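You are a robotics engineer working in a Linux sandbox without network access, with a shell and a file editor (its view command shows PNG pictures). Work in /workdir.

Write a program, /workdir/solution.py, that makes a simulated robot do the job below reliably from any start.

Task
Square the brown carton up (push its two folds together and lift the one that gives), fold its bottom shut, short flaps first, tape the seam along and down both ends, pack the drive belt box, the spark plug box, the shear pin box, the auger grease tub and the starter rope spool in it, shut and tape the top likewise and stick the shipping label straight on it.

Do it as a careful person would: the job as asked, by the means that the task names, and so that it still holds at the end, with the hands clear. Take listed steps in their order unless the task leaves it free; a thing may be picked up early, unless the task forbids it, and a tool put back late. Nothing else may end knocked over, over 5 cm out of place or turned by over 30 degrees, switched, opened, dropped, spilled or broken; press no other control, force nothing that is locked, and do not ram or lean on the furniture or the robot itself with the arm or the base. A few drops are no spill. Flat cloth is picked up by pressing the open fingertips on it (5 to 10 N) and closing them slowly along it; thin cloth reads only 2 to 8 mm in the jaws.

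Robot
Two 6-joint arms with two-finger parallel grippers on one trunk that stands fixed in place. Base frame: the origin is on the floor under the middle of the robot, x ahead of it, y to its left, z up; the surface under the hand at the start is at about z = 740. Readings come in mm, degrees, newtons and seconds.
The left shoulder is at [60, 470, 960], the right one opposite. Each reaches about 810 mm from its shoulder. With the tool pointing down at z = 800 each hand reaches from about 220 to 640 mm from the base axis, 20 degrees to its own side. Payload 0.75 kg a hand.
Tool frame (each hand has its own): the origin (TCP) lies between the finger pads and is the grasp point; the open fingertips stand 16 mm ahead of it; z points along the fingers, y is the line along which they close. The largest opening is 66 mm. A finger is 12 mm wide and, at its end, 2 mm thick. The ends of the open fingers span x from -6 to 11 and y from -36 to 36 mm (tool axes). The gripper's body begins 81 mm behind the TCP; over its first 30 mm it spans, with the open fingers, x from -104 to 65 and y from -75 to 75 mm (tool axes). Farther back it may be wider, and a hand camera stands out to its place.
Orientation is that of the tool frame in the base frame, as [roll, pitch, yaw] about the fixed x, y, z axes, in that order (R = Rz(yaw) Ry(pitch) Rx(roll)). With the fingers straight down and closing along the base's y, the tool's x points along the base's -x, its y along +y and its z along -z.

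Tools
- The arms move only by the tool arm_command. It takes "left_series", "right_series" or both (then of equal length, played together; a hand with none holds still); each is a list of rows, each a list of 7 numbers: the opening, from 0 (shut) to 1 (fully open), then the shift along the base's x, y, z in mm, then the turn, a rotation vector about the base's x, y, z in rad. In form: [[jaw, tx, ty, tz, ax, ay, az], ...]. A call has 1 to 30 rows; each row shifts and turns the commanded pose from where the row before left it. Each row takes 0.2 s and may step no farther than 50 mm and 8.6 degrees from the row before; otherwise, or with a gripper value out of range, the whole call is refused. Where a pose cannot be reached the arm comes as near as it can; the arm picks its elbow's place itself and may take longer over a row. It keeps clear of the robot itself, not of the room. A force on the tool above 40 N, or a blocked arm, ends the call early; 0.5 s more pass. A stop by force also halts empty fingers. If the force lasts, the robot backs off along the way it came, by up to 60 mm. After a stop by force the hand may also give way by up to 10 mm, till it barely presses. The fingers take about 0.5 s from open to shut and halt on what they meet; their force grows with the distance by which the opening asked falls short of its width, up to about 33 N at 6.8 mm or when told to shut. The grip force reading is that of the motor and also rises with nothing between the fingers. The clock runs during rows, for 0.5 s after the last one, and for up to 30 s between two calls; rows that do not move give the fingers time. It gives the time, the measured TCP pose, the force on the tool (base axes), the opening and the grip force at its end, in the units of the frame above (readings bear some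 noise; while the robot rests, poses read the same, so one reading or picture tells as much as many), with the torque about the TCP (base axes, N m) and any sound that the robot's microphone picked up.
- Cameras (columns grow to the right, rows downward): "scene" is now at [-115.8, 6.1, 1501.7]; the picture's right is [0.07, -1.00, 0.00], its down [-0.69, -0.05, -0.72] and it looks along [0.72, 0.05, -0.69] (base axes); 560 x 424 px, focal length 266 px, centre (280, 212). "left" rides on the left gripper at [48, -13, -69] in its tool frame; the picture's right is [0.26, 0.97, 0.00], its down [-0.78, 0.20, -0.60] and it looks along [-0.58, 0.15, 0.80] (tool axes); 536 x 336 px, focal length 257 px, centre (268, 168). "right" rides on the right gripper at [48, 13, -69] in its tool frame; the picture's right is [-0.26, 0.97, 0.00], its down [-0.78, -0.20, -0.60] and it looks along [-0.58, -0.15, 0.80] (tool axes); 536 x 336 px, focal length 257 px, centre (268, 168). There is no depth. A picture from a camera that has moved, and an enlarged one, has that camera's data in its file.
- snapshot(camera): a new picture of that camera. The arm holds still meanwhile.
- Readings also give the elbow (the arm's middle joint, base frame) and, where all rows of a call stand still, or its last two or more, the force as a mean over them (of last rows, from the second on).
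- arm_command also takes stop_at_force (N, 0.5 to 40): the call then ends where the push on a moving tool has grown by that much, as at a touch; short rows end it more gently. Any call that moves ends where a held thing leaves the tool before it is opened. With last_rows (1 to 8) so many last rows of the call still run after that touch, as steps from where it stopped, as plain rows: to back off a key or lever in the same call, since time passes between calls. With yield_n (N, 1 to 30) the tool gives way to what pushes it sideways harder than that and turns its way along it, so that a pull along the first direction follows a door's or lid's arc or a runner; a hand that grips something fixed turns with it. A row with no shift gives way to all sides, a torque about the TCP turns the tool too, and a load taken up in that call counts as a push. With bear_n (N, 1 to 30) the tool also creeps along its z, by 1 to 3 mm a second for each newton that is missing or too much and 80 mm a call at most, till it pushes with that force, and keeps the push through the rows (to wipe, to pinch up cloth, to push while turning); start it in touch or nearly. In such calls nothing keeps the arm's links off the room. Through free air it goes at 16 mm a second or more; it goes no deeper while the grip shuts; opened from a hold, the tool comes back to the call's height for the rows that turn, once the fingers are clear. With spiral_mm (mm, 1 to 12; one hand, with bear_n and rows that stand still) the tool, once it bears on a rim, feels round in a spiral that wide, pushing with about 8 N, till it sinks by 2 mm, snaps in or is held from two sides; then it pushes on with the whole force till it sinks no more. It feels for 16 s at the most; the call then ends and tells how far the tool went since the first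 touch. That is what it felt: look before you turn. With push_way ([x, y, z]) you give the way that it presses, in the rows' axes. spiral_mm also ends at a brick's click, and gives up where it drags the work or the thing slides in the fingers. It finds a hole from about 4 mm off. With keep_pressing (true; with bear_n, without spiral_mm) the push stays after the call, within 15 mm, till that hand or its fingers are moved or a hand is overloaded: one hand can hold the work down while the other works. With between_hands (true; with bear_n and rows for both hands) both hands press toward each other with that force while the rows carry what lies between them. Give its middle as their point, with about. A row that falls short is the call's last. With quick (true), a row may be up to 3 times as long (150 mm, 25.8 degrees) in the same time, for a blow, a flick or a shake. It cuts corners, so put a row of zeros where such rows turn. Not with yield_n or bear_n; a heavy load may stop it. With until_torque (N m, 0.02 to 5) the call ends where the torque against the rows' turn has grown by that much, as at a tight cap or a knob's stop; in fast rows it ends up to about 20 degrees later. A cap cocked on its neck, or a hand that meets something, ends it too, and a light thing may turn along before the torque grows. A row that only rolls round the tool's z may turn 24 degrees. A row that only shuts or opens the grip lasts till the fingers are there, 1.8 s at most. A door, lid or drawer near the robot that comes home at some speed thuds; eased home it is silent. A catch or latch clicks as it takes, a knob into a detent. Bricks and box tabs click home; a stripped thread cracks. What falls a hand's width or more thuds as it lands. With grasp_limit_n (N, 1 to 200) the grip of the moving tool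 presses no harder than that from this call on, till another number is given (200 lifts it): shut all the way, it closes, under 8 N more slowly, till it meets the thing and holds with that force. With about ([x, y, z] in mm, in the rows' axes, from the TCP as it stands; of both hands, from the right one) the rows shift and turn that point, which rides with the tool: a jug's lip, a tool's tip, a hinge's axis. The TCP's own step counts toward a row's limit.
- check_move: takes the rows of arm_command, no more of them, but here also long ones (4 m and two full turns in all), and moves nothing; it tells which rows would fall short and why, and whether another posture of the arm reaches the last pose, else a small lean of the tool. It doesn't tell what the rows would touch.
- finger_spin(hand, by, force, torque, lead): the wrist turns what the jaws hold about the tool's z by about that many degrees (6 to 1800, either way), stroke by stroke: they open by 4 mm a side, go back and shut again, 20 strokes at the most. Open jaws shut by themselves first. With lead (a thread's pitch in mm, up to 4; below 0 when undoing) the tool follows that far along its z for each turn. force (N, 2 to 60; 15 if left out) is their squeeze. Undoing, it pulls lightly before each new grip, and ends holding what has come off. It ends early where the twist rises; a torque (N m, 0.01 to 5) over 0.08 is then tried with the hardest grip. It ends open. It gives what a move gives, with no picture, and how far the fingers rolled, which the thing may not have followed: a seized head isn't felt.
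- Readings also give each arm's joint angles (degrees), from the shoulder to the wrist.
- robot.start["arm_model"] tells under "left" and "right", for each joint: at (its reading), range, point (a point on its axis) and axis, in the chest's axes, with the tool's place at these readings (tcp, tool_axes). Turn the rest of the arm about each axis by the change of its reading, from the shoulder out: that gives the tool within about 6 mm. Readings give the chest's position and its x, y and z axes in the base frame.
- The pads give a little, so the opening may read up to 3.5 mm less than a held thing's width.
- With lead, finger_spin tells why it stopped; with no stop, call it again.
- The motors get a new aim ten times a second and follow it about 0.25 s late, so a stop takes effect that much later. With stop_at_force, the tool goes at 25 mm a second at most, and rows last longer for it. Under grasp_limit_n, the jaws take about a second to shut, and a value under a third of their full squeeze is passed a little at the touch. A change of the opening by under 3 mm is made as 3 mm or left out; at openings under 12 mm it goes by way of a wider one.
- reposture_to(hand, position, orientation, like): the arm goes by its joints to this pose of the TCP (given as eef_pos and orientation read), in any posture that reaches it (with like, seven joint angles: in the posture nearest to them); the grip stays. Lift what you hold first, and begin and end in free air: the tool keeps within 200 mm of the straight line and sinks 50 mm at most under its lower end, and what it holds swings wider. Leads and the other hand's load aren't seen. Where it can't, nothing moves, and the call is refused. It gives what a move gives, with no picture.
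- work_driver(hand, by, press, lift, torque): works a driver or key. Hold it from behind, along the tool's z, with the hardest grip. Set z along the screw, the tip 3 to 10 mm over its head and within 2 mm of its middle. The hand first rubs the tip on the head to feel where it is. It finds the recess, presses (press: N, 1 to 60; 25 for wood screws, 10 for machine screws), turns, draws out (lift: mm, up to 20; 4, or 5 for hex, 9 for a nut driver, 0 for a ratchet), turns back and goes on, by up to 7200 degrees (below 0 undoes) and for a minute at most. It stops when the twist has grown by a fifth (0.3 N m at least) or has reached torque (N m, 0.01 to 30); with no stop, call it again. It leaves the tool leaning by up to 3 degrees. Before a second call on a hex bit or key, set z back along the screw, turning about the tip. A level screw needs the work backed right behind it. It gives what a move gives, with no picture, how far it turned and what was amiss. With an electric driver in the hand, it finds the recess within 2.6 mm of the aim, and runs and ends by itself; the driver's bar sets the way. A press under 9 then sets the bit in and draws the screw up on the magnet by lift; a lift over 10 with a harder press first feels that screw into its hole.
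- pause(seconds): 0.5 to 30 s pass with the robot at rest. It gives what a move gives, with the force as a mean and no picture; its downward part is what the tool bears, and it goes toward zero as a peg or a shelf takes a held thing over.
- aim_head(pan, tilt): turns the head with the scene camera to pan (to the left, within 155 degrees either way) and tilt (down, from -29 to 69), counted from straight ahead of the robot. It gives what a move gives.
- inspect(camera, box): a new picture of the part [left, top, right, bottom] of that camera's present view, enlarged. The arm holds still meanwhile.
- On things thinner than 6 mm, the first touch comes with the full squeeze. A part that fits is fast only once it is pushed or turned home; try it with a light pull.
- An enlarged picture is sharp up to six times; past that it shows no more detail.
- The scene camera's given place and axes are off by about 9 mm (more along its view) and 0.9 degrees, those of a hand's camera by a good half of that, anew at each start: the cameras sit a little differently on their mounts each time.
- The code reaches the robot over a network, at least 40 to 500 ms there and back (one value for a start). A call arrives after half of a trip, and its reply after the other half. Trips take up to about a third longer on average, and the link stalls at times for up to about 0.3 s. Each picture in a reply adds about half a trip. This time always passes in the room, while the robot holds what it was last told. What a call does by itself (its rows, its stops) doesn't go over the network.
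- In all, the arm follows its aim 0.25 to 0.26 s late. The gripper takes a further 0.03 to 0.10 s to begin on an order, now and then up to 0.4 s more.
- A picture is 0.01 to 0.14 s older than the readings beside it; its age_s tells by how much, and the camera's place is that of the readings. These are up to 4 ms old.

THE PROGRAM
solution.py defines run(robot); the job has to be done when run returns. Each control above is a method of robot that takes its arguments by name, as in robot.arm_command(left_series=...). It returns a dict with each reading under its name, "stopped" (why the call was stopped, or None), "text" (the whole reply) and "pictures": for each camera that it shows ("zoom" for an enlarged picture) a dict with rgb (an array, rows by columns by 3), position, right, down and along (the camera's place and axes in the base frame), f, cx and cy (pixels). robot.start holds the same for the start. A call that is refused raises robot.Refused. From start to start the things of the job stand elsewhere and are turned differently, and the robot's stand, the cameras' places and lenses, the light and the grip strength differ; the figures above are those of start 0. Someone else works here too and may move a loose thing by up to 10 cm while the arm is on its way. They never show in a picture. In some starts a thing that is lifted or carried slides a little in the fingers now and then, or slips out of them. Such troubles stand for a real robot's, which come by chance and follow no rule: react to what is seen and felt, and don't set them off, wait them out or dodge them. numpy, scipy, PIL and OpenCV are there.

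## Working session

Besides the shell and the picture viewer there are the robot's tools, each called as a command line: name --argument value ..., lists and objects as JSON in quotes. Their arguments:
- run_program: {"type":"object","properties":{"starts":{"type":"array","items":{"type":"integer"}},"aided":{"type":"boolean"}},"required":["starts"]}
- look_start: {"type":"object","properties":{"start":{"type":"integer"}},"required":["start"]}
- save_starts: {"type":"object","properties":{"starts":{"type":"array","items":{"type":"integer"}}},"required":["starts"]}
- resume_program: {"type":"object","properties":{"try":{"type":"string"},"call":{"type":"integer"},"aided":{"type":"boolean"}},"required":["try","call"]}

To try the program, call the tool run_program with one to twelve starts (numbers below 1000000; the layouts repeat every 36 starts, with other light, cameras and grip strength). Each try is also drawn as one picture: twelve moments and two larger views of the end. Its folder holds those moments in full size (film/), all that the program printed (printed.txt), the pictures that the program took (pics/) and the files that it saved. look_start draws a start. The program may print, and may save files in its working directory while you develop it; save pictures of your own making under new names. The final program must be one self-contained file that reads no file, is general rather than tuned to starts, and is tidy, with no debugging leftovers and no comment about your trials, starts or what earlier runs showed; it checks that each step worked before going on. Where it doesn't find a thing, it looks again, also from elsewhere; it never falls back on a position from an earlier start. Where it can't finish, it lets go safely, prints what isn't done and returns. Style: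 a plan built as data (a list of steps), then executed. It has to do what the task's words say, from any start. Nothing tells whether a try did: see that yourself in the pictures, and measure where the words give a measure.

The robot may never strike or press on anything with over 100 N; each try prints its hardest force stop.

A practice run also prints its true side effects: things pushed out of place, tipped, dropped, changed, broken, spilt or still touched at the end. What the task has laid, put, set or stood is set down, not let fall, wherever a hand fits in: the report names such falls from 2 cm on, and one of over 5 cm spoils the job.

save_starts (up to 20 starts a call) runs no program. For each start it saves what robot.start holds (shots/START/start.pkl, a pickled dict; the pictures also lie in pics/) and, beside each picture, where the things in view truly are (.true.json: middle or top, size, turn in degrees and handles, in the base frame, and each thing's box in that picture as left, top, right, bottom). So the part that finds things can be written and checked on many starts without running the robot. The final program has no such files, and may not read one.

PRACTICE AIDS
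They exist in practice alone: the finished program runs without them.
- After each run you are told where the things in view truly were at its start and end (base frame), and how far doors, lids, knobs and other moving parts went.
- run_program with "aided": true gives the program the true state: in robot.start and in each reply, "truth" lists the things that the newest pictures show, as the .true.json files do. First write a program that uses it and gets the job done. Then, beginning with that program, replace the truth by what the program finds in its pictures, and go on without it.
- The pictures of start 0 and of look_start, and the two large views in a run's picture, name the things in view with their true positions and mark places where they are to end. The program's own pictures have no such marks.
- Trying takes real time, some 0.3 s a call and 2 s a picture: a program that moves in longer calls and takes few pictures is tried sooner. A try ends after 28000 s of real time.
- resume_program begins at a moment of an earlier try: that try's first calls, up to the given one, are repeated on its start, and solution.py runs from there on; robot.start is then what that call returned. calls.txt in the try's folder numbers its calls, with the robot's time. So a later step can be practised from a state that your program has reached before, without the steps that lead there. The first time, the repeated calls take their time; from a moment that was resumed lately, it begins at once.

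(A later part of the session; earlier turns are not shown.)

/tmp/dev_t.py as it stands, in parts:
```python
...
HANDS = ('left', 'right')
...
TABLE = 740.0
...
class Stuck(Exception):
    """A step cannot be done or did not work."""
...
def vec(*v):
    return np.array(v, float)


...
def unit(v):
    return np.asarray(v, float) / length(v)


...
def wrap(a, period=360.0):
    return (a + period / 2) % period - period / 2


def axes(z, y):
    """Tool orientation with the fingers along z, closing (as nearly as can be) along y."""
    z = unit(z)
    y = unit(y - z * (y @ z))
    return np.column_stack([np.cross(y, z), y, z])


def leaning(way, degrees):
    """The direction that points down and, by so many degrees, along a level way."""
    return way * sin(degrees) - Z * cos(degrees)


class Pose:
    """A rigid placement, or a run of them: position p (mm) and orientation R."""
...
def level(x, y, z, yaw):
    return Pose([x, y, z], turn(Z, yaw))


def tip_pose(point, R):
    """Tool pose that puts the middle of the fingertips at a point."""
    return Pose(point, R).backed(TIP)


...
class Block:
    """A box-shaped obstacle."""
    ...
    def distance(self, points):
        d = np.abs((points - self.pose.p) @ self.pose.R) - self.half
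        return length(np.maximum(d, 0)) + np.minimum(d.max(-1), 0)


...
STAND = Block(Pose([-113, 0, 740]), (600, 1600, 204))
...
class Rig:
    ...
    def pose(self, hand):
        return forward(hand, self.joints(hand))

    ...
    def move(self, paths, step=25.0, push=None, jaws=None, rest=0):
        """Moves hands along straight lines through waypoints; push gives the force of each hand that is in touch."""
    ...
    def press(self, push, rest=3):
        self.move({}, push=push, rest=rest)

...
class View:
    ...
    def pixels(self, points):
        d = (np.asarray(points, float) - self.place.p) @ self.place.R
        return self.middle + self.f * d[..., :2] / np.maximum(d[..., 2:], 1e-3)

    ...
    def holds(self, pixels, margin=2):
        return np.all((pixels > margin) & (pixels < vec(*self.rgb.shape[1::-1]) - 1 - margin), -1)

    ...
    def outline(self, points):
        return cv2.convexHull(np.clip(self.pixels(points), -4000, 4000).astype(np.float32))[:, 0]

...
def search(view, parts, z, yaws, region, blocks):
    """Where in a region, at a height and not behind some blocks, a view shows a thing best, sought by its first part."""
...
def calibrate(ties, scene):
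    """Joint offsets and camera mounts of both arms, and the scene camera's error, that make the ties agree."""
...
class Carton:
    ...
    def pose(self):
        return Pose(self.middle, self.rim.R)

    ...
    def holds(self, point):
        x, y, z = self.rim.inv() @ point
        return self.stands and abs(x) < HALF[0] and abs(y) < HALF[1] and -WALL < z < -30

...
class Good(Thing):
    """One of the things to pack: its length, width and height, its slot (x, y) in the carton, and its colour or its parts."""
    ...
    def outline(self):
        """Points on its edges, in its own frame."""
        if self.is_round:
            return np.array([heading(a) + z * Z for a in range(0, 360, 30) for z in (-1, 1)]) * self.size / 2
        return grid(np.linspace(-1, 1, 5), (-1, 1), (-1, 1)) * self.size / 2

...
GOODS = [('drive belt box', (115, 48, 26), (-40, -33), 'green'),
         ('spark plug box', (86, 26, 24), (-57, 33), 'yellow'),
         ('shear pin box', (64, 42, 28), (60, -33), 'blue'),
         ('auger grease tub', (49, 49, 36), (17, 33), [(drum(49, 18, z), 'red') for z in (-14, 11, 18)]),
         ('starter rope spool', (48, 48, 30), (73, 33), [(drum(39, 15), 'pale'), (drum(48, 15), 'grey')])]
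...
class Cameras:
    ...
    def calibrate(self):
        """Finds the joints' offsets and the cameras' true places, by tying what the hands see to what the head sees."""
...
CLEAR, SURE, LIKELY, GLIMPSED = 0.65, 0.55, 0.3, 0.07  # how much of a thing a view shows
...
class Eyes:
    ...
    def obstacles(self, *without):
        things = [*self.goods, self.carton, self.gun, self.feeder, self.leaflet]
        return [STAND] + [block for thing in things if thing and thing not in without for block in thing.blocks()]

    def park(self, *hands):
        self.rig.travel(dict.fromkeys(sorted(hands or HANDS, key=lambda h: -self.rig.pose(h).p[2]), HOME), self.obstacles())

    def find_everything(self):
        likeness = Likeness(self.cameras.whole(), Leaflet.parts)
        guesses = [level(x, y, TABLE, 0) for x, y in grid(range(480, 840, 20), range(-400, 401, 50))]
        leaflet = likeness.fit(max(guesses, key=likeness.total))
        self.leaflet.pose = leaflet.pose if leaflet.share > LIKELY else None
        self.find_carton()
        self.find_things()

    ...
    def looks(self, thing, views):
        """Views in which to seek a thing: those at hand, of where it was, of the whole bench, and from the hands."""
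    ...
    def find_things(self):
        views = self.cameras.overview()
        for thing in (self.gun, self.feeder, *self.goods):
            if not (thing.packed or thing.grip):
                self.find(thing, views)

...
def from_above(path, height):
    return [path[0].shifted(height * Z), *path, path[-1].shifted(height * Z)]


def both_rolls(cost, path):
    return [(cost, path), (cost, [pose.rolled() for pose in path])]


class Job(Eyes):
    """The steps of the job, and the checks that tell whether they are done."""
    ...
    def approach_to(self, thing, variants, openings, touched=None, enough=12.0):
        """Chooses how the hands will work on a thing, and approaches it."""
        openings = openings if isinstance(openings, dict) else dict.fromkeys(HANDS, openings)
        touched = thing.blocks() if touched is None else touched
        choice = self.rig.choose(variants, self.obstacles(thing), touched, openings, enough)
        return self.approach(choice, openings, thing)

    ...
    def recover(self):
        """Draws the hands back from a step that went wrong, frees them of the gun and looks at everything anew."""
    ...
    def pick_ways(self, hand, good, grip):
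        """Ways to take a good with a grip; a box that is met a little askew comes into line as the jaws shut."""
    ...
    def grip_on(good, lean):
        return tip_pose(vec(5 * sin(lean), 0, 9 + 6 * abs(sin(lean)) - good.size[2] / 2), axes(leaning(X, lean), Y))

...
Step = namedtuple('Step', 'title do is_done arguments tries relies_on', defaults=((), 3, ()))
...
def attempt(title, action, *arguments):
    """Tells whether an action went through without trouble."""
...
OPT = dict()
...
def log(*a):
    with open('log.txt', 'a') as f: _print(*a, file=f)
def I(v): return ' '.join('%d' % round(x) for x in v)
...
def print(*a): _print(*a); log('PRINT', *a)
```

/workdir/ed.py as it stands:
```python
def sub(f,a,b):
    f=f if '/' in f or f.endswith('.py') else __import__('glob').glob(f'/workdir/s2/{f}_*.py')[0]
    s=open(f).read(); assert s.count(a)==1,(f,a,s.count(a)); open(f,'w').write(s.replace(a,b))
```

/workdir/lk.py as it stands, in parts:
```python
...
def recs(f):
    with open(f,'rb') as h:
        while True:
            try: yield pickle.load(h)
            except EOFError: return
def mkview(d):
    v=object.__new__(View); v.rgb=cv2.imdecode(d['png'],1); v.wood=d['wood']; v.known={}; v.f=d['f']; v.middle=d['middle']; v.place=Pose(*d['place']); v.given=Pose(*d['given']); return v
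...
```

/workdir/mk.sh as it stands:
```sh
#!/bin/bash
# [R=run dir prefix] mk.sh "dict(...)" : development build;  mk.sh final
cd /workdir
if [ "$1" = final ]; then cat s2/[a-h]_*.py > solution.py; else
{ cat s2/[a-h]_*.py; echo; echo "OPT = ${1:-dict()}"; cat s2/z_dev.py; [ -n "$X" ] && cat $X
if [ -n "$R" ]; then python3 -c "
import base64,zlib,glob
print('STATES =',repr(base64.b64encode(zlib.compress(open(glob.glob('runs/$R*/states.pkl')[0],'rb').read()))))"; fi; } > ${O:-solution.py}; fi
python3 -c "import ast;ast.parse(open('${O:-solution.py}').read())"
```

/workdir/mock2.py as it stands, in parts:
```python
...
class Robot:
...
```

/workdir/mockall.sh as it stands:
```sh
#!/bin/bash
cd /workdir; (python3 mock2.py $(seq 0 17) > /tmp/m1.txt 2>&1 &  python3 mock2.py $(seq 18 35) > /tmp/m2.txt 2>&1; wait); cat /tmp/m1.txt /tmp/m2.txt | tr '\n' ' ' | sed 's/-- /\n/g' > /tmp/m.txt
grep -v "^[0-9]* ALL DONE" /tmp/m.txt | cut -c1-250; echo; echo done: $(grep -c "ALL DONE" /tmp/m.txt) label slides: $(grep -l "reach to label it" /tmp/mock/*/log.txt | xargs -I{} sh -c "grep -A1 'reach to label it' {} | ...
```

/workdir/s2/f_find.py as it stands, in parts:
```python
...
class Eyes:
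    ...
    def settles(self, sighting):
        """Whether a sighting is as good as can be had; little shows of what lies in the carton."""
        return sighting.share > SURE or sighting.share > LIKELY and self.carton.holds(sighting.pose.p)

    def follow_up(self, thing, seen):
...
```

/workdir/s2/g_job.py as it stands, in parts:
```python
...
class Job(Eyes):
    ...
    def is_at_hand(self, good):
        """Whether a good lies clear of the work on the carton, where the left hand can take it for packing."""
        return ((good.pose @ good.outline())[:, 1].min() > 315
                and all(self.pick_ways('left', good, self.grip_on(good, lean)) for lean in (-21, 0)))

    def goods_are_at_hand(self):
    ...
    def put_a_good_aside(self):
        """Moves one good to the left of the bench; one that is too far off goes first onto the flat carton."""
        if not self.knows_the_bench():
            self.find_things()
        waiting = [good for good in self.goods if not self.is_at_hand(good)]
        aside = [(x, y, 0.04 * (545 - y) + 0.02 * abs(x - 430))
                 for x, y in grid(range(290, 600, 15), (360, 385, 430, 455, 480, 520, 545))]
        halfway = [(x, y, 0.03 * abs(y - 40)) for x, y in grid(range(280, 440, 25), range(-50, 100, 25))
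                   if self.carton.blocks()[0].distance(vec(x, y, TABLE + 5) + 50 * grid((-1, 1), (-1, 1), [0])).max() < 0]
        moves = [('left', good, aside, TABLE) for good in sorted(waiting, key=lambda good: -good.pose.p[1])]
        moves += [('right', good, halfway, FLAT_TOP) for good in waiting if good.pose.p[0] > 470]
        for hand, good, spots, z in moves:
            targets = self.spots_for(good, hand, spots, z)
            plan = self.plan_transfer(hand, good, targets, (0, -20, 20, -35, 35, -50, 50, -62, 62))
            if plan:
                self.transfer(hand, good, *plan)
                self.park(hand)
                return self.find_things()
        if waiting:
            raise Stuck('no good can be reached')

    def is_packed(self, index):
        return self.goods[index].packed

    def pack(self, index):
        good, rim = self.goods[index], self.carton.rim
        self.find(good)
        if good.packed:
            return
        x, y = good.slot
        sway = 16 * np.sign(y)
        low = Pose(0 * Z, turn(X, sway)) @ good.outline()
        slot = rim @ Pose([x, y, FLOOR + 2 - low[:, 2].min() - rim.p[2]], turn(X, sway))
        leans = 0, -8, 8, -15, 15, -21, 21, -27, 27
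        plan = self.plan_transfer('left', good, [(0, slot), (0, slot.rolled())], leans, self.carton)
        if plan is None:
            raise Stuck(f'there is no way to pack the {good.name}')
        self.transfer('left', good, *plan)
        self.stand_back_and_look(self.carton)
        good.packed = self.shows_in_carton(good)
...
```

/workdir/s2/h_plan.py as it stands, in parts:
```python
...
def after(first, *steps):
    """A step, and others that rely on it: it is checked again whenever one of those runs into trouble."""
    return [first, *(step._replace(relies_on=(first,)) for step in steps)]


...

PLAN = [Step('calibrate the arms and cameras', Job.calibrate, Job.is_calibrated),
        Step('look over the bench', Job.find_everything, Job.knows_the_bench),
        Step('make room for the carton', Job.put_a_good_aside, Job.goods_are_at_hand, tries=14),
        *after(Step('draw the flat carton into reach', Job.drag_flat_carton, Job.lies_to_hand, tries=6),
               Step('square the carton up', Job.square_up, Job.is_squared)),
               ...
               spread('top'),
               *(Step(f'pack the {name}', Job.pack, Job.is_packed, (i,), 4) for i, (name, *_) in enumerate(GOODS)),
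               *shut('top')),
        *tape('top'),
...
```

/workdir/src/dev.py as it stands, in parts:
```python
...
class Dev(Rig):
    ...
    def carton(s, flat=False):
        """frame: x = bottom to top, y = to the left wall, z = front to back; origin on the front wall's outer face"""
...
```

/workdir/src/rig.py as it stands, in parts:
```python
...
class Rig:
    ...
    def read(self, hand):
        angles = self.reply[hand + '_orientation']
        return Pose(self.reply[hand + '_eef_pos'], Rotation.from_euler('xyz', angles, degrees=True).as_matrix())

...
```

View /tmp/a.png

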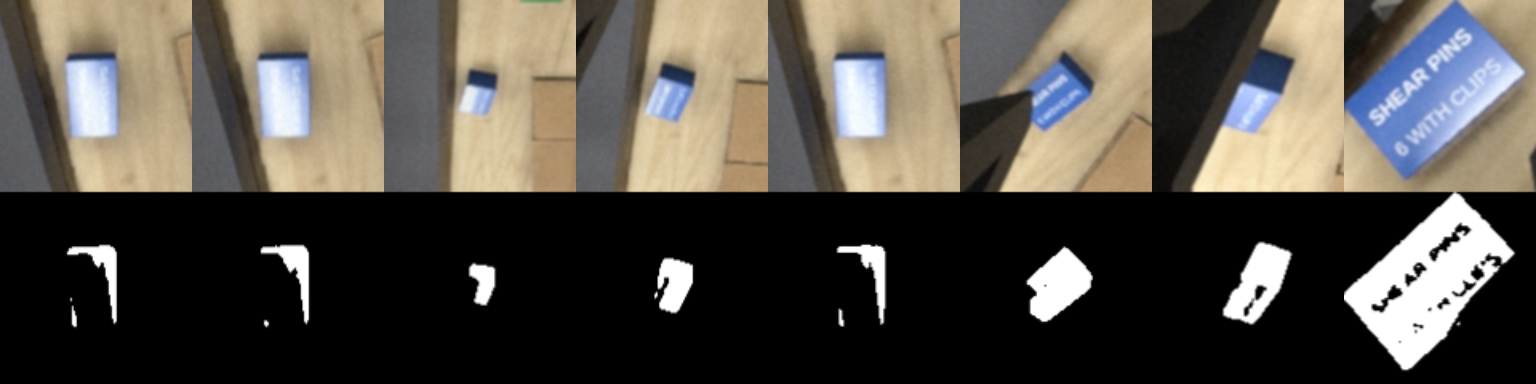

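```bash
cd /workdir; cat > _t.py <<'E'
from lk import *
for run,name,true in (('162',2,(218,47,82)),('167',0,(230,251,86))):
  n=0
  for r in recs(f'runs/098_start{run}/looks.pkl'):
    if r['kind'] in('find_everything','find_things'):
        for d in r['views']:
            if d['cam']=='scene':
                v=mkview(d); good=Good(*GOODS[name]); t=r['T'][good.name]; true=(*t['centre'][:2],t['yaw'])
                if true[0]<240 and v.holds(v.pixels(vec(*true[:2],760)),20) and n<5:
                    s=search(v,good.parts,good.z,good.yaws,Block(Pose([400,0,740]),(600,1500,600)),[])
                    if s.pose: n+=1; print(run,d['n'],round(v.f),'%.2f'%s.share,I(s.pose.p[:2]-true[:2]),round(wrap(s.pose.yaw-true[2],180),1))
E
python3 _t.py
cat > _u.py <<'E'
import sys; sys.argv=['x']
exec(open('mock2.py').read().split("if __name__")[0])
os.chdir('/workdir'); r=Robot(18); os.chdir('/tmp/mock/t'); open('log.txt','w').close()
job=Job(r); job.rig.T={t['name']:t for t in r.T}; job.calibrate(); job.find_everything()
for k in (2,0,1,3):
  good=job.goods[k]; was=good.pose
  for x in (205,212,218,226,235,245):
    o=[]
    for yaw in (0,30,60,75,82,90,98,105,120,150)[:10 if k<3 else 1]:
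        good.pose=level(x,47 if k==2 else 160,good.z,yaw)
        if (good.pose@good.outline())[:,0].min()<190: o.append('  .'); continue
        w=[w[0].margin for lean in (0,-20,20,-35,35,-50,50) for w in [job.pick_ways('left',good,job.grip_on(good,lean))] if w]
        o.append('%3d'%max(w) if w else '  X')
    print(good.name[:9],x,*o)
  good.pose=was
E
python3 _u.py
```

```text
162 42 831 0.37 -4 1 0.0
162 44 1428 0.38 -4 1 0.5
162 49 831 0.37 -4 1 0.0
162 51 1428 0.38 -4 1 0.5
162 61 1420 0.38 -4 1 0.5
167 60 795 0.68 4 2 0.5
shear pin 205   .   .   .   .   .   .   .   .   .   .
shear pin 212   .   .   .   .   .   X   .   .   .   .
shear pin 218   .   .   .   .   0   X   0   .   .   .
shear pin 226  10   .   8   6   4   4   4   5   7   .
shear pin 235  10  10   7   5  10  10   8   5   2   8
shear pin 245  10  10   8   6   5   6   6   4   6  10
drive bel 205   .   .   .   .   .   .   .   .   .   .
drive bel 212   .   .   .   .   .   .   .   .   .   .
drive bel 218   .   .   .   .   .   0   .   .   .   .
drive bel 226   .   .   .   .   7   6   6   .   .   .
drive bel 235   .   .   .  10  10  10  10  10   .   .
drive bel 245   .   .  10  10  10  10  10  10  10   .
spark plu 205   .   .   .   .   .   X   .   .   .   .
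spark plu 212   .   .   .   .   X   X   X   .   .   .
spark plu 218   .   .   .   3   3   2   3   3   .   .
spark plu 226   .   .  10  10   9  10   9  10  10   .
spark plu 235  10  10  10  10  10  10  10  10  10  10
spark plu 245  10  10  10  10  10  10  10  10  10  10
auger gre 205   .
auger gre 212   .
auger gre 218  10
auger gre 226  10
auger gre 235  10
auger gre 245  10
```

```bash
cd /workdir; cat > _e.py <<'E'
from ed import sub
sub('f','''        """Whether a sighting is as good as can be had; little shows of what lies in the carton."""
        return sighting.share > SURE or sighting.share > LIKELY and self.carton.holds(sighting.pose.p)
''','''        """Whether a sighting is as good as can be had; little shows of what lies in the carton or close to the stand."""
        share, pose = sighting
        return share > SURE or share > LIKELY and (self.carton.holds(pose.p) or STAND.distance(pose.p) < 50)
''')
sub('g','''        return ((good.pose @ good.outline())[:, 1].min() > 315
                and all(self.pick_ways('left', good, self.grip_on(good, lean)) for lean in (-21, 0)))
''','''        return good.packed or ((good.pose @ good.outline())[:, 1].min() > 315
                               and all(self.pick_ways('left', good, self.grip_on(good, lean)) for lean in (-21, 0)))
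''')
sub('g','''        if waiting:
            raise Stuck('no good can be reached')
''','''        if waiting:
            self.drag_clear(waiting[0])

    def drag_clear(self, good):
        """Presses shut fingertips on a good that the jaws cannot get at, and draws it a little way into the open."""
        others, outline, options = self.obstacles(good), good.pose @ good.outline(), []
        top = good.pose @ (good.size[2] / 2 * Z)
        for way in map(heading, range(0, 360, 30)):
            room = [min(block.distance(outline + far * way).min() for block in others) for far in (0, 10, 20, 30)]
            for lean in (15, 35, 55) if min(room) > min(5, room[0] - 2) else ():
                path = [tip_pose(top + far * way, axes(leaning(-way, lean), way)) for far in (-4, 26)]
                cost = 0.1 * lean - min(room[-1], 30) - 8 * way @ unit(vec(400, 400, TABLE) - top)
                options += both_rolls(cost, from_above(path, 45))
        (hand, path), = self.approach_to(good, [{hand: options} for hand in HANDS], 0).items()
        self.rig.move({hand: path[1]}, step=10)
        self.rig.press({hand: -6 * Z})
        self.rig.move({hand: path[2]}, step=5, push={hand: -6 * Z})
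        self.rig.move({hand: path[3]}, step=10)
        self.park(hand)
        self.find_things()
''')
sub('h','''step._replace(relies_on=(first,))''','''step._replace(relies_on=(first, *step.relies_on))''')
sub('h','''PLAN = [''','''MAKE_ROOM = Step('make room for the carton', Job.put_a_good_aside, Job.goods_are_at_hand, tries=14)
PLAN = [''')
sub('h','''        Step('make room for the carton', Job.put_a_good_aside, Job.goods_are_at_hand, tries=14),
''','''        MAKE_ROOM,
''')
sub('h','''               *(Step(f'pack the {name}', Job.pack, Job.is_packed, (i,), 4) for i, (name, *_) in enumerate(GOODS)),
''','''               *(Step(f'pack the {name}', Job.pack, Job.is_packed, (i,), 4, (MAKE_ROOM,))
                 for i, (name, *_) in enumerate(GOODS)),
''')
E
python3 _e.py; cat > x_drag.py <<'E'
def experiment(job):
    for k in OPT['drag']:
        good=job.goods[k]; was=good.pose
        ok=attempt('drag',job.drag_clear,good)
        if not ok:
            job.recover(); attempt('drag',job.drag_clear,good)
        t=job.rig.T[good.name]; log('DRAGGED',good.name,I(was.p),round(was.yaw),'->',I(good.pose.p),round(good.pose.yaw),'tilt',t.get('tilt'))
E
cat > _u.py <<'E'
import sys; sys.argv=['x']
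exec(open('mock2.py').read().split("if __name__")[0])
for k in (18,33):
  os.chdir('/workdir'); r=Robot(k); os.chdir('/tmp/mock/t'); open('log.txt','w').close()
  job=Job(r); job.rig.T={t['name']:t for t in r.T}; job.calibrate(); job.find_everything()
  for good in job.goods:
    t=time.time(); job.drag_clear(good); L=open('log.txt').read().split('\n'); i=max(j for j,l in enumerate(L) if 'choice' in l)
    print(good.name,I(good.pose.p),L[i][9:60],L[i+2][:24],L[i+4][:24],round(time.time()-t,1))
E
python3 _u.py; X=x_drag.py ./mk.sh "dict(until='make room for the carton',drag=(2,1,3,4,0))"
```

```text
drive belt box 271 302 753  {'left': (12, -47, '27 4 138 23 41 -20')}   #13 |l 269 299 766 e 0   #15 |l 284 325 766 e 0 0.1
spark plug box 483 262 752  {'left': (12, -48, '22 27 100 14 42 43')}   #19 |l 485 259 764 e 0   #21 |l 470 285 764 e 0 0.1
shear pin box 218 47 754  {'left': (12, -38, '54 33 96 40 62 -29')}   #25 |l 215 45 768 e 0    #27 |l 241 60 768 e 0  0.2Traceback (most recent call last):
  File "/workdir/_u.py", line 7, in <module>
    t=time.time(); job.drag_clear(good); L=open('log.txt').read().split('\n'); i=max(j for j,l in enumerate(L) if 'choice' in l)
                   ~~~~~~~~~~~~~~^^^^^^
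  File "/tmp/mock_20301.py", line 1739, in drag_clear
    (hand, path), = self.approach_to(good, [{hand: options} for hand in HANDS], 0).items()
                    ~~~~~~~~~~~~~~~~^^^^^^^^^^^^^^^^^^^^^^^^^^^^^^^^^^^^^^^^^^^^^^
  File "/tmp/mock_20301.py", line 1558, in approach_to
    choice = self.rig.choose(variants, self.obstacles(thing), touched, openings, enough)
  File "<string>", line 91, in noted
  File "/tmp/mock_20301.py", line 569, in choose
    raise Stuck('the hands cannot get there')
sol.Stuck: the hands cannot get there
```

run_program --starts '[198,175]' --aided true

```text
start 198: the program ran to its end; ended at 160 s after 93 calls; force stops 0; side effects: none; picture: runs/099_start198/film.png
truly, at the start (base frame, mm): brown carton middle [431.0, -11.0, 742.0], turned -82.0 degrees; drive belt box middle [271.0, 302.0, 753.0], turned 99.0 degrees; brown carton inside top [387.0, -18.0, 818.0], turned -82.0 degrees; spark plug box middle [483.0, 262.0, 752.0], turned -173.0 degrees; shear pin box middle [218.0, 47.0, 754.0], turned 82.0 degrees; auger grease tub middle [596.0, -55.0, 758.0], turned 33.0 degrees; starter rope spool middle [365.0, 240.0, 755.0], turned 125.0 degrees; shipping label middle [567.0, -380.0, 815.0], turned -88.0 degrees; brown carton back bottom flap middle [365.0, -172.0, 751.0], turned to 0.0 degrees (shut 90.0, open 0.0); brown carton front bottom flap middle [343.0, -24.0, 742.0], turned to 0.0 degrees (shut 90.0, open 0.0); brown carton back wall middle [453.0, -160.0, 751.0], turned to 178.0 degrees (shut 90.0, open 0.0); brown carton left bottom flap middle [342.0, 11.0, 748.0], turned to 0.0 degrees (shut 90.0, open 0.0); brown carton left wall middle [426.0, 23.0, 748.0], turned to 2.0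 degrees (shut 90.0, open 0.0); brown carton left top flap middle [510.0, 36.0, 748.0], turned to 0.0 degrees (shut 90.0, open 0.0); brown carton back top flap middle [541.0, -147.0, 751.0], turned to 0.0 degrees (shut 90.0, open 0.0); brown carton front top flap middle [519.0, 2.0, 742.0], turned to 0.0 degrees (shut 90.0, open 0.0)
truly, at the end (base frame, mm): drive belt box middle [271.0, 330.0, 753.0], turned 99.0 degrees; brown carton inside top [387.0, -18.0, 818.0], turned -82.0 degrees; spark plug box middle [467.0, 286.0, 752.0], turned -173.0 degrees; shear pin box middle [241.0, 62.0, 754.0], turned 81.0 degrees; auger grease tub middle [596.0, -55.0, 758.0], turned 33.0 degrees; starter rope spool middle [363.0, 270.0, 755.0], turned 125.0 degrees; shipping label middle [567.0, -380.0, 815.0], turned -88.0 degrees; red tape gun middle [483.0, -531.0, 769.0], turned -10.0 degrees; label feeder middle [593.0, -379.0, 777.0], turned -88.0 degrees; brown carton right bottom flap middle [374.0, -207.0, 744.0], turned to -0.0 degrees (shut 90.0, open 0.0); brown carton back bottom flap middle [365.0, -172.0, 751.0], turned to 0.0 degrees (shut 90.0, open 0.0); brown carton right wall middle [458.0, -195.0, 744.0], turned to 2.0 degrees (shut 90.0, open 0.0); brown carton back wall middle [453.0, -160.0, 751.0], turned to 178.0 degrees (shut 90.0, open 0.0)
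truly, parts that move: brown carton back bottom flap turns from 90 (shut) to 0 (open) degrees: 0 at the start, 0 to 0 on the way, 0 at the end; brown carton front bottom flap turns from 90 (shut) to 0 (open) degrees: 0 at the start, 0 to 0 on the way, 0 at the end; brown carton back wall turns from 90 (shut) to 0 (open) degrees: 178 at the start, 178 to 178 on the way, 178 at the end; brown carton left bottom flap turns from 90 (shut) to 0 (open) degrees: 0 at the start, 0 to 0 on the way, 0 at the end; brown carton left wall turns from 90 (shut) to 0 (open) degrees: 2 at the start, 2 to 2 on the way, 2 at the end; brown carton left top flap turns from 90 (shut) to 0 (open) degrees: 0 at the start, 0 to 0 on the way, 0 at the end; brown carton back top flap turns from 90 (shut) to 0 (open) degrees: 0 at the start, 0 to 0 on the way, 0 at the end; brown carton front top flap turns from 90 (shut) to 0 (open) degrees: 0 at the start, 0 to 0 on the way, 0 at the end
Trouble as I drag: the hands cannot get there.
Trouble as I drag: the hands cannot get there.

start 175: the program ran to its end; ended at 157 s after 108 calls; force stops 0; side effects: none; picture: runs/099_start175/film.png
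truly, at the start (base frame, mm): drive belt box middle [596.0, 231.0, 753.0], turned 85.0 degrees; brown carton inside top [335.0, -70.0, 818.0], turned -2.0 degrees; spark plug box middle [263.0, 361.0, 752.0], turned -37.0 degrees; shear pin box middle [247.0, 209.0, 754.0], turned -67.0 degrees; auger grease tub middle [434.0, 257.0, 758.0], turned -63.0 degrees; starter rope spool middle [428.0, 355.0, 755.0], turned 158.0 degrees; shipping label middle [508.0, -265.0, 815.0], turned -77.0 degrees; brown carton left bottom flap middle [299.0, -109.0, 748.0], turned to 0.0 degrees (shut 90.0, open 0.0); brown carton left wall middle [301.0, -24.0, 748.0], turned to 2.0 degrees (shut 90.0, open 0.0); brown carton front bottom flap middle [334.0, -114.0, 742.0], turned to 0.0 degrees (shut 90.0, open 0.0); brown carton left top flap middle [304.0, 61.0, 748.0], turned to 0.0 degrees (shut 90.0, open 0.0); brown carton front top flap middle [339.0, 64.0, 742.0], turned to 0.0 degrees (shut 90.0, open 0.0); brown carton back wall middle [486.0, -30.0, 751.0], turned to 178.0 degrees (shut 90.0, open 0.0); brown carton back bottom flap middle [483.0, -119.0, 751.0], turned to 0.0 degrees (shut 90.0, open 0.0); brown carton back top flap middle [489.0, 59.0, 751.0], turned to 0.0 degrees (shut 90.0, open 0.0); label feeder middle [533.0, -259.0, 777.0], turned -77.0 degrees
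truly, at the end (base frame, mm): brown carton middle [336.0, -25.0, 742.0], turned -2.0 degrees; drive belt box middle [573.0, 248.0, 753.0], turned 84.0 degrees; brown carton inside top [335.0, -70.0, 818.0], turned -2.0 degrees; spark plug box middle [288.0, 374.0, 752.0], turned -38.0 degrees; shear pin box middle [261.0, 231.0, 754.0], turned -67.0 degrees; auger grease tub middle [408.0, 275.0, 758.0], turned -64.0 degrees; starter rope spool middle [482.0, 385.0, 755.0], turned 155.0 degrees; shipping label middle [508.0, -265.0, 815.0], turned -77.0 degrees; red tape gun middle [434.0, -466.0, 769.0], turned 4.0 degrees; label feeder middle [533.0, -259.0, 777.0], turned -77.0 degrees; brown carton front bottom flap middle [334.0, -114.0, 742.0], turned to 0.0 degrees (shut 90.0, open 0.0)
truly, parts that move: brown carton left bottom flap turns from 90 (shut) to 0 (open) degrees: 0 at the start, 0 to 0 on the way, 0 at the end; brown carton left wall turns from 90 (shut) to 0 (open) degrees: 2 at the start, 2 to 2 on the way, 2 at the end; brown carton front bottom flap turns from 90 (shut) to 0 (open) degrees: 0 at the start, 0 to 0 on the way, 0 at the end; brown carton left top flap turns from 90 (shut) to 0 (open) degrees: 0 at the start, 0 to 0 on the way, 0 at the end; brown carton front top flap turns from 90 (shut) to 0 (open) degrees: 0 at the start, 0 to 0 on the way, 0 at the end; brown carton back wall turns from 90 (shut) to 0 (open) degrees: 178 at the start, 178 to 178 on the way, 178 at the end; brown carton back bottom flap turns from 90 (shut) to 0 (open) degrees: 0 at the start, 0 to 0 on the way, 0 at the end; brown carton back top flap turns from 90 (shut) to 0 (open) degrees: 0 at the start, 0 to 0 on the way, 0 at the end
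Trouble as I drag: the spark plug box seems to have been moved.
Trouble as I drag: the drive belt box seems to have been moved.
```

```bash
cd /workdir; grep -hE "DRAGGED|STUCK|!!" runs/099_start*/log.txt | cut -c1-150; grep -n "drag_clear\|MAKE_ROOM\|def settles\|def follow_up" s2/*.py | cut -c1-140
```

```text
DRAGGED shear pin box 250 209 754 113 -> 264 232 754 115 tilt 0
   check_place #55 0.1s STUCK Good spark plug box 266 361 752 143 err 3 0 0 0
DRAGGED spark plug box 266 361 752 143 -> 291 374 752 143 tilt 0
DRAGGED auger grease tub 435 256 758 0 -> 409 274 758 0 tilt 0
DRAGGED starter rope spool 429 352 755 0 -> 483 381 755 0 tilt 0
   check_place #93 0.1s STUCK Good drive belt box 600 230 753 84 err 4 -1 0 0
DRAGGED drive belt box 600 230 753 84 -> 576 247 753 84 tilt 0
DRAGGED shear pin box 214 48 754 82 -> 238 62 754 80 tilt 0
DRAGGED spark plug box 480 264 752 8 -> 463 288 752 9 tilt 0
DRAGGED auger grease tub 592 -55 758 0 -> 592 -55 758 0 tilt 0
DRAGGED starter rope spool 359 239 755 0 -> 356 269 755 0 tilt 0
DRAGGED drive belt box 268 302 753 100 -> 268 331 753 100 tilt 0
s2/f_find.py:83:    def settles(self, sighting):
s2/f_find.py:88:    def follow_up(self, thing, seen):
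s2/g_job.py:246:            self.drag_clear(waiting[0])
s2/g_job.py:248:    def drag_clear(self, good):
s2/h_plan.py:35:MAKE_ROOM = Step('make room for the carton', Job.put_a_good_aside, Job.goods_are_at_hand, tries=14)
s2/h_plan.py:38:        MAKE_ROOM,
s2/h_plan.py:50:               *(Step(f'pack the {name}', Job.pack, Job.is_packed, (i,), 4, (MAKE_ROOM,))
```

```bash
cd /workdir; ./mockall.sh 2>&1 | tail -8
```

```text
done: 36 label slides: 4
```

```bash
cd /workdir; ./mk.sh final; cp solution.py final_100.py; cp -r s2 s2_bak_100; wc -l solution.py; awk 'length>126' solution.py | wc -l; python3 -c "import solution; print(len(solution.PLAN))"; python3 -m pyflakes solution.py 2>/dev/null | head; grep -nE "truth|open\(|pickle|log\(" solution.py | grep -v np.log
```

```text
2345 solution.py
0
37
```

run_program --starts '[234,239,241,243]'

```text
start 234: the program ran to its end; ended at 983 s after 617 calls; force stops 0; side effects: none; picture: runs/100_start234/film.png
truly, at the start (base frame, mm): brown carton middle [431.0, -11.0, 742.0], turned -82.0 degrees; drive belt box middle [270.0, 302.0, 753.0], turned 99.0 degrees; brown carton inside top [387.0, -18.0, 818.0], turned -82.0 degrees; spark plug box middle [483.0, 263.0, 752.0], turned -173.0 degrees; shear pin box middle [218.0, 47.0, 754.0], turned 82.0 degrees; auger grease tub middle [596.0, -55.0, 758.0], turned 33.0 degrees; starter rope spool middle [365.0, 240.0, 755.0], turned 125.0 degrees; shipping label middle [567.0, -380.0, 815.0], turned -88.0 degrees; brown carton back bottom flap middle [365.0, -172.0, 751.0], turned to 0.0 degrees (shut 90.0, open 0.0); brown carton front bottom flap middle [343.0, -24.0, 742.0], turned to 0.0 degrees (shut 90.0, open 0.0); brown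 carton left bottom flap middle [342.0, 11.0, 748.0], turned to 0.0 degrees (shut 90.0, open 0.0); brown carton back wall middle [453.0, -159.0, 751.0], turned to 178.0 degrees (shut 90.0, open 0.0); brown carton left wall middle [426.0, 24.0, 748.0], turned to 2.0 degrees (shut 90.0, open 0.0); brown carton back top flap middle [541.0, -147.0, 751.0], turned to 0.0 degrees (shut 90.0, open 0.0); brown carton front top flap middle [519.0, 2.0, 742.0], turned to 0.0 degrees (shut 90.0, open 0.0); brown carton left top flap middle [510.0, 36.0, 748.0], turned to 0.0 degrees (shut 90.0, open 0.0)
truly, at the end (base frame, mm): brown carton middle [411.0, 148.0, 866.0], turned 128.0 degrees; drive belt box middle [430.0, 545.0, 753.0], turned -168.0 degrees; brown carton inside top [350.0, 101.0, 911.0], turned 128.0 degrees; spark plug box middle [598.0, 543.0, 752.0], turned -174.0 degrees; shear pin box middle [326.0, 429.0, 754.0], turned -7.0 degrees; auger grease tub middle [432.0, 430.0, 758.0], turned 122.0 degrees; starter rope spool middle [295.0, 544.0, 755.0], turned -177.0 degrees; shipping label middle [567.0, -380.0, 815.0], turned -88.0 degrees; red tape gun middle [390.0, -536.0, 789.0], turned 161.0 degrees; brown carton right wall middle [280.0, 192.0, 866.0], turned to 87.4 degrees (shut 90.0, open 0.0); brown carton right bottom flap middle [302.0, 161.0, 913.0], turned to 90.1 degrees (shut 90.0, open 0.0); brown carton front bottom flap middle [381.0, 124.0, 917.0], turned to 90.3 degrees (shut 90.0, open 0.0); label feeder middle [593.0, -379.0, 777.0], turned -88.0 degrees; brown carton right top flap middle [280.0, 192.0, 782.0], turned to -0.0 degrees (shut 90.0, open 0.0); brown carton back bottom flap middle [316.0, 83.0, 917.0], turned to 90.3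 degrees (shut 90.0, open 0.0); brown carton front top flap middle [411.0, 147.0, 778.0], turned to 1.2 degrees (shut 90.0, open 0.0)
truly, parts that move: brown carton back bottom flap turns from 90 (shut) to 0 (open) degrees: 0 at the start, -40.5 to 90.3 on the way, 90.3 at the end; brown carton front bottom flap turns from 90 (shut) to 0 (open) degrees: 0 at the start, -40.9 to 90.3 on the way, 90.3 at the end; brown carton left bottom flap turns from 90 (shut) to 0 (open) degrees: 0 at the start, 0 to 147.5 on the way, 90.1 at the end; brown carton back wall turns from 90 (shut) to 0 (open) degrees: 178 at the start, 45 to 178 on the way, 92.6 at the end; brown carton left wall turns from 90 (shut) to 0 (open) degrees: 2 at the start, 2 to 135 on the way, 87.4 at the end; brown carton back top flap turns from 90 (shut) to 0 (open) degrees: 0 at the start, -0.4 to 0.3 on the way, 0.3 at the end; brown carton front top flap turns from 90 (shut) to 0 (open) degrees: 0 at the start, -2.2 to 1.4 on the way, 1.2 at the end; brown carton left top flap turns from 90 (shut) to 0 (open) degrees: 0 at the start, 0 to 0 on the way, 0 at the end
Trouble as I tape the bottom from one end: a move ended early: stopped in row 1 (right hand): the held thing left the tool; the commanded pose is now the measured one.
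Trouble as I draw back: the tape gun is not to be seen.
Trouble as I tape the bottom from one end: the tape gun is not to be seen.
Trouble as I draw back: the tape gun is not to be seen.
Trouble as I tape the bottom from one end: the tape gun is not to be seen.
Trouble as I draw back: the tape gun is not to be seen.
Trouble as I tape the bottom from one end: the tape gun is not to be seen.
Trouble as I draw back: the tape gun is not to be seen.
Not done: tape the bottom from one end; slide the carton into reach to finish taping its bottom; tape the bottom to the other end; put the tape gun back; turn the carton over; slide the carton into reach to pack it; spread the long top flaps; pack the drive belt box; pack the spark plug box; pack the shear pin box; pack the auger grease tub; pack the starter rope spool; fold the short top flaps down; fold the long top flaps; slide the carton into reach to start taping its top; take the tape gun; tape the top from one end; slide the carton into reach to finish taping its top; tape the top to the other end; put the tape gun back; slide the carton into reach to label it; take the label; lay the label on the carton; press the label on

start 239: the program ran to its end; ended at 1257 s after 640 calls; force stops 0; side effects: none; picture: runs/100_start239/film.png
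truly, at the start (base frame, mm): drive belt box middle [260.0, 209.0, 753.0], turned -97.0 degrees; brown carton inside top [246.0, -48.0, 818.0], turned -74.0 degrees; spark plug box middle [400.0, 164.0, 752.0], turned -137.0 degrees; shear pin box middle [538.0, 169.0, 754.0], turned -107.0 degrees; auger grease tub middle [591.0, 7.0, 758.0], turned -153.0 degrees; starter rope spool middle [445.0, 372.0, 755.0], turned -148.0 degrees; shipping label middle [508.0, -327.0, 815.0], turned -126.0 degrees; brown carton back top flap middle [415.0, -156.0, 751.0], turned to 0.0 degrees (shut 90.0, open 0.0); brown carton back wall middle [330.0, -180.0, 751.0], turned to 178.0 degrees (shut 90.0, open 0.0); brown carton back bottom flap middle [244.0, -204.0, 751.0], turned to 0.0 degrees (shut 90.0, open 0.0); brown carton left top flap middle [361.0, 21.0, 748.0], turned to 0.0 degrees (shut 90.0, open 0.0); brown carton front top flap middle [374.0, -12.0, 742.0], turned to 0.0 degrees (shut 90.0, open 0.0); brown carton left wall middle [279.0, -2.0, 748.0], turned to 2.0 degrees (shut 90.0, open 0.0); label feeder middle [529.0, -342.0, 777.0], turned -126.0 degrees; brown carton left bottom flap middle [197.0, -25.0, 748.0], turned to 0.0 degrees (shut 90.0, open 0.0); red tape gun middle [398.0, -533.0, 769.0], turned -7.0 degrees
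truly, at the end (base frame, mm): brown carton middle [348.0, -145.0, 792.0], turned 156.0 degrees; starter rope spool middle [298.0, -75.0, 762.0], turned -155.0 degrees; shipping label middle [388.0, -45.0, 845.0], turned -115.0 degrees; red tape gun middle [397.0, -534.0, 769.0], turned 1.0 degrees; label feeder middle [529.0, -342.0, 777.0], turned -126.0 degrees; brown carton front top flap middle [364.0, -110.0, 843.0], turned to 90.1 degrees (shut 90.0, open 0.0); brown carton left top flap middle [446.0, -105.0, 839.0], turned to 90.0 degrees (shut 90.0, open 0.0); brown carton left wall middle [481.0, -120.0, 792.0], turned to 88.9 degrees (shut 90.0, open 0.0)
truly, parts that move: brown carton back top flap turns from 90 (shut) to 0 (open) degrees: 0 at the start, -40.4 to 90.3 on the way, 90.3 at the end; brown carton back wall turns from 90 (shut) to 0 (open) degrees: 178 at the start, 45 to 178 on the way, 91.1 at the end; brown carton back bottom flap turns from 90 (shut) to 0 (open) degrees: 0 at the start, -37.1 to 90.4 on the way, 90 at the end; brown carton left top flap turns from 90 (shut) to 0 (open) degrees: 0 at the start, 0 to 142.6 on the way, 90 at the end; brown carton front top flap turns from 90 (shut) to 0 (open) degrees: 0 at the start, -37.8 to 90.3 on the way, 90.1 at the end; brown carton left wall turns from 90 (shut) to 0 (open) degrees: 2 at the start, 2 to 135 on the way, 88.9 at the end; brown carton left bottom flap turns from 90 (shut) to 0 (open) degrees: 0 at the start, 0 to 143.8 on the way, 89.7 at the end; brown carton front bottom flap turns from 90 (shut) to 0 (open) degrees: 0 at the start, -38.9 to 90.4 on the way, 90 at the end
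Trouble as I pack the spark plug box: the spark plug box seems to have been moved.
The carton is packed, taped and labelled.

start 241: the program ran to its end; ended at 740 s after 445 calls; force stops 0; side effects: none; picture: runs/100_start241/film.png
truly, at the start (base frame, mm): drive belt box middle [506.0, 413.0, 753.0], turned -163.0 degrees; brown carton inside top [280.0, 125.0, 818.0], turned -64.0 degrees; spark plug box middle [354.0, 330.0, 752.0], turned -163.0 degrees; shear pin box middle [258.0, 322.0, 754.0], turned -16.0 degrees; auger grease tub middle [530.0, 243.0, 758.0], turned -173.0 degrees; starter rope spool middle [373.0, 468.0, 755.0], turned -52.0 degrees; shipping label middle [581.0, -237.0, 815.0], turned -72.0 degrees; brown carton back bottom flap middle [305.0, -29.0, 751.0], turned to 0.0 degrees (shut 90.0, open 0.0); brown carton back wall middle [385.0, 9.0, 751.0], turned to 178.0 degrees (shut 90.0, open 0.0); brown carton front bottom flap middle [240.0, 106.0, 742.0], turned to 0.0 degrees (shut 90.0, open 0.0); brown carton left bottom flap middle [228.0, 139.0, 748.0], turned to 0.0 degrees (shut 90.0, open 0.0); brown carton left wall middle [305.0, 176.0, 748.0], turned to 2.0 degrees (shut 90.0, open 0.0); brown carton back top flap middle [465.0, 48.0, 751.0], turned to 0.0 degrees (shut 90.0, open 0.0); brown carton front top flap middle [400.0, 183.0, 742.0], turned to 0.0 degrees (shut 90.0, open 0.0); brown carton left top flap middle [381.0, 213.0, 748.0], turned to 0.0 degrees (shut 90.0, open 0.0); label feeder middle [605.0, -229.0, 777.0], turned -72.0 degrees
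truly, at the end (base frame, mm): brown carton middle [406.0, 150.0, 866.0], turned 128.0 degrees; drive belt box middle [506.0, 413.0, 753.0], turned -163.0 degrees; spark plug box middle [445.0, 550.0, 752.0], turned -168.0 degrees; shear pin box middle [322.0, 352.0, 754.0], turned -16.0 degrees; auger grease tub middle [309.0, 548.0, 758.0], turned -138.0 degrees; starter rope spool middle [373.0, 468.0, 755.0], turned -52.0 degrees; shipping label middle [581.0, -237.0, 815.0], turned -72.0 degrees; brown carton right wall middle [275.0, 194.0, 866.0], turned to 87.4 degrees (shut 90.0, open 0.0); brown carton right bottom flap middle [297.0, 163.0, 913.0], turned to 89.6 degrees (shut 90.0, open 0.0); red tape gun middle [449.0, -278.0, 767.0], turned -53.0 degrees; brown carton front bottom flap middle [383.0, 132.0, 942.0], turned to 49.1 degrees (shut 90.0, open 0.0); brown carton right top flap middle [275.0, 194.0, 782.0], turned to -0.0 degrees (shut 90.0, open 0.0); brown carton back bottom flap middle [303.0, 79.0, 942.0], turned to 49.0 degrees (shut 90.0, open 0.0); brown carton front top flap middle [405.0, 149.0, 778.0], turned to 1.2 degrees (shut 90.0, open 0.0); label feeder middle [605.0, -229.0, 777.0], turned -72.0 degrees; brown carton left bottom flap middle [389.0, 48.0, 914.0], turned to 88.7 degrees (shut 90.0, open 0.0)
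truly, parts that move: brown carton back bottom flap turns from 90 (shut) to 0 (open) degrees: 0 at the start, -40.3 to 86.3 on the way, 49 at the end; brown carton back wall turns from 90 (shut) to 0 (open) degrees: 178 at the start, 45 to 178 on the way, 92.6 at the end; brown carton front bottom flap turns from 90 (shut) to 0 (open) degrees: 0 at the start, -39.5 to 87.2 on the way, 49.1 at the end; brown carton left bottom flap turns from 90 (shut) to 0 (open) degrees: 0 at the start, 0 to 143.6 on the way, 88.7 at the end; brown carton left wall turns from 90 (shut) to 0 (open) degrees: 2 at the start, 2 to 106.3 on the way, 87.4 at the end; brown carton back top flap turns from 90 (shut) to 0 (open) degrees: 0 at the start, -0.9 to 3.3 on the way, -0.9 at the end; brown carton front top flap turns from 90 (shut) to 0 (open) degrees: 0 at the start, -1.4 to 1.4 on the way, 1.2 at the end; brown carton left top flap turns from 90 (shut) to 0 (open) degrees: 0 at the start, 0 to 0 on the way, 0 at the end
Trouble as I make room for the carton: the shear pin box seems to have been moved.
Trouble as I take the tape gun: a move ended early: stopped in row 1 (right hand): the held thing left the tool; the commanded pose is now the measured one.
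Trouble as I draw back: the tape gun is not to be seen.
Trouble as I take the tape gun: the tape gun is not to be seen.
Trouble as I draw back: the tape gun is not to be seen.
Trouble as I take the tape gun: the tape gun is not to be seen.
Trouble as I draw back: the tape gun is not to be seen.
Not done: take the tape gun; tape the bottom from one end; slide the carton into reach to finish taping its bottom; tape the bottom to the other end; put the tape gun back; turn the carton over; slide the carton into reach to pack it; spread the long top flaps; pack the drive belt box; pack the spark plug box; pack the shear pin box; pack the auger grease tub; pack the starter rope spool; fold the short top flaps down; fold the long top flaps; slide the carton into reach to start taping its top; take the tape gun; tape the top from one end; slide the carton into reach to finish taping its top; tape the top to the other end; put the tape gun back; slide the carton into reach to label it; take the label; lay the label on the carton; press the label on

start 243: the program ran to its end; ended at 1442 s after 711 calls; force stops 0; side effects: none; picture: runs/100_start243/film.png
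truly, at the start (base frame, mm): drive belt box middle [593.0, 304.0, 753.0], turned -73.0 degrees; brown carton inside top [361.0, 4.0, 818.0], turned -113.0 degrees; spark plug box middle [321.0, 209.0, 752.0], turned 85.0 degrees; shear pin box middle [629.0, 82.0, 754.0], turned -69.0 degrees; auger grease tub middle [594.0, -106.0, 758.0], turned 19.0 degrees; starter rope spool middle [429.0, 282.0, 755.0], turned 9.0 degrees; shipping label middle [559.0, -314.0, 815.0], turned -66.0 degrees; brown carton left bottom flap middle [337.0, 52.0, 748.0], turned to 0.0 degrees (shut 90.0, open 0.0); brown carton back wall middle [344.0, -152.0, 751.0], turned to 178.0 degrees (shut 90.0, open 0.0); brown carton front bottom flap middle [320.0, 21.0, 742.0], turned to 0.0 degrees (shut 90.0, open 0.0); brown carton back bottom flap middle [262.0, -117.0, 751.0], turned to 0.0 degrees (shut 90.0, open 0.0); brown carton left wall middle [416.0, 19.0, 748.0], turned to 2.0 degrees (shut 90.0, open 0.0); brown carton back top flap middle [426.0, -186.0, 751.0], turned to 0.0 degrees (shut 90.0, open 0.0); brown carton front top flap middle [484.0, -48.0, 742.0], turned to 0.0 degrees (shut 90.0, open 0.0); brown carton left top flap middle [494.0, -14.0, 748.0], turned to 0.0 degrees (shut 90.0, open 0.0); label feeder middle [583.0, -303.0, 777.0], turned -66.0 degrees
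truly, at the end (base frame, mm): brown carton middle [353.0, -142.0, 792.0], turned 155.0 degrees; starter rope spool middle [307.0, -74.0, 762.0], turned 71.0 degrees; shipping label middle [396.0, -43.0, 845.0], turned -116.0 degrees; red tape gun middle [449.0, -505.0, 769.0], turned 14.0 degrees; label feeder middle [583.0, -303.0, 777.0], turned -66.0 degrees; brown carton front top flap middle [369.0, -107.0, 843.0], turned to 90.1 degrees (shut 90.0, open 0.0); brown carton left top flap middle [449.0, -103.0, 839.0], turned to 90.0 degrees (shut 90.0, open 0.0); brown carton left wall middle [484.0, -118.0, 792.0], turned to 88.2 degrees (shut 90.0, open 0.0)
truly, parts that move: brown carton left bottom flap turns from 90 (shut) to 0 (open) degrees: 0 at the start, 0 to 145.9 on the way, 89.7 at the end; brown carton back wall turns from 90 (shut) to 0 (open) degrees: 178 at the start, 45 to 178 on the way, 91.8 at the end; brown carton front bottom flap turns from 90 (shut) to 0 (open) degrees: 0 at the start, -41 to 90.3 on the way, 90 at the end; brown carton back bottom flap turns from 90 (shut) to 0 (open) degrees: 0 at the start, -41 to 90.3 on the way, 90 at the end; brown carton left wall turns from 90 (shut) to 0 (open) degrees: 2 at the start, 2 to 135 on the way, 88.2 at the end; brown carton back top flap turns from 90 (shut) to 0 (open) degrees: 0 at the start, -40.3 to 90.3 on the way, 90.3 at the end; brown carton front top flap turns from 90 (shut) to 0 (open) degrees: 0 at the start, -38.6 to 90.3 on the way, 90.1 at the end; brown carton left top flap turns from 90 (shut) to 0 (open) degrees: 0 at the start, 0 to 142.9 on the way, 90 at the end
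Trouble as I make room for the carton: the spark plug box has slipped out.
Trouble as I take the tape gun: a move ended early: stopped in row 20 (right hand): the held thing left the tool; the commanded pose is now the measured one.
The carton is packed, taped and labelled.
```

```bash
cd /workdir; python3 - <<'E'
import glob,json
from PIL import Image, ImageDraw
for s in (234,241,243):
    fs=sorted(glob.glob(f'runs/100_start{s}/pics/*.png'),key=lambda f:int(f.split('/')[-1].split('_')[0]))
    print(s,' '.join(f.split('/')[-1][:-4].replace('_zoom','z').replace('_left','L').replace('_right','R').replace('_scene','S') for f in fs if 185<int(f.split('/')[-1].split('_')[0])<372))
E
sed -n 1,3p runs/100_start241/calls.txt; grep -v "arm_command$\|inspect$\|snapshot$" runs/100_start241/calls.txt | tail -12
```

```text
234 192z 193z 194z 198z 205z 207z 231z 233z 244z 247z 253z 255z 261z 264z 270z 272z 278z 281z 289z 290z 292z 301z 302z 306z 311z 330z 331z 332z 333z 334z 335z 336z 338L 341L 344L 347L 351R 354R 357L 360L 363R 366R 369L
241 186z 192z 196z 202z 204z 210z 211z 213z 224z 225z 226z 227z 228z 229z 230z 232L 236L 239L 241z 243R 246L 250R 253R 256L 259L 263R 266R 269L 272L 275R 278R 281z 282z 283z 285L 288L 291L 293z 295R 299L 302R 305R 308L 311L 315R 318R 321L 324L 327R 330R 333z 334z 335z 336z 337z 338z 339z 341L 344L 347L 349z 351R 355L 358R 361R 364L 367L 370R
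243 196z 197z 198z 204L 221z 222z 223z 227z 233z 236z 260z 263z 274z 277z 283z 286z 292z 296z 302z 307z 312z 318z 324z 325z 328z 337z 338z 339z 340z 341z 343z 354z 355z 358z 367z
1 3.8 s arm_command
2 5.0 s aim_head
3 5.1 s snapshot
2 5.0 s aim_head
123 184.1 s pause
144 229.1 s pause
151 251.4 s pause
158 282.4 s pause
166 310.6 s pause
```

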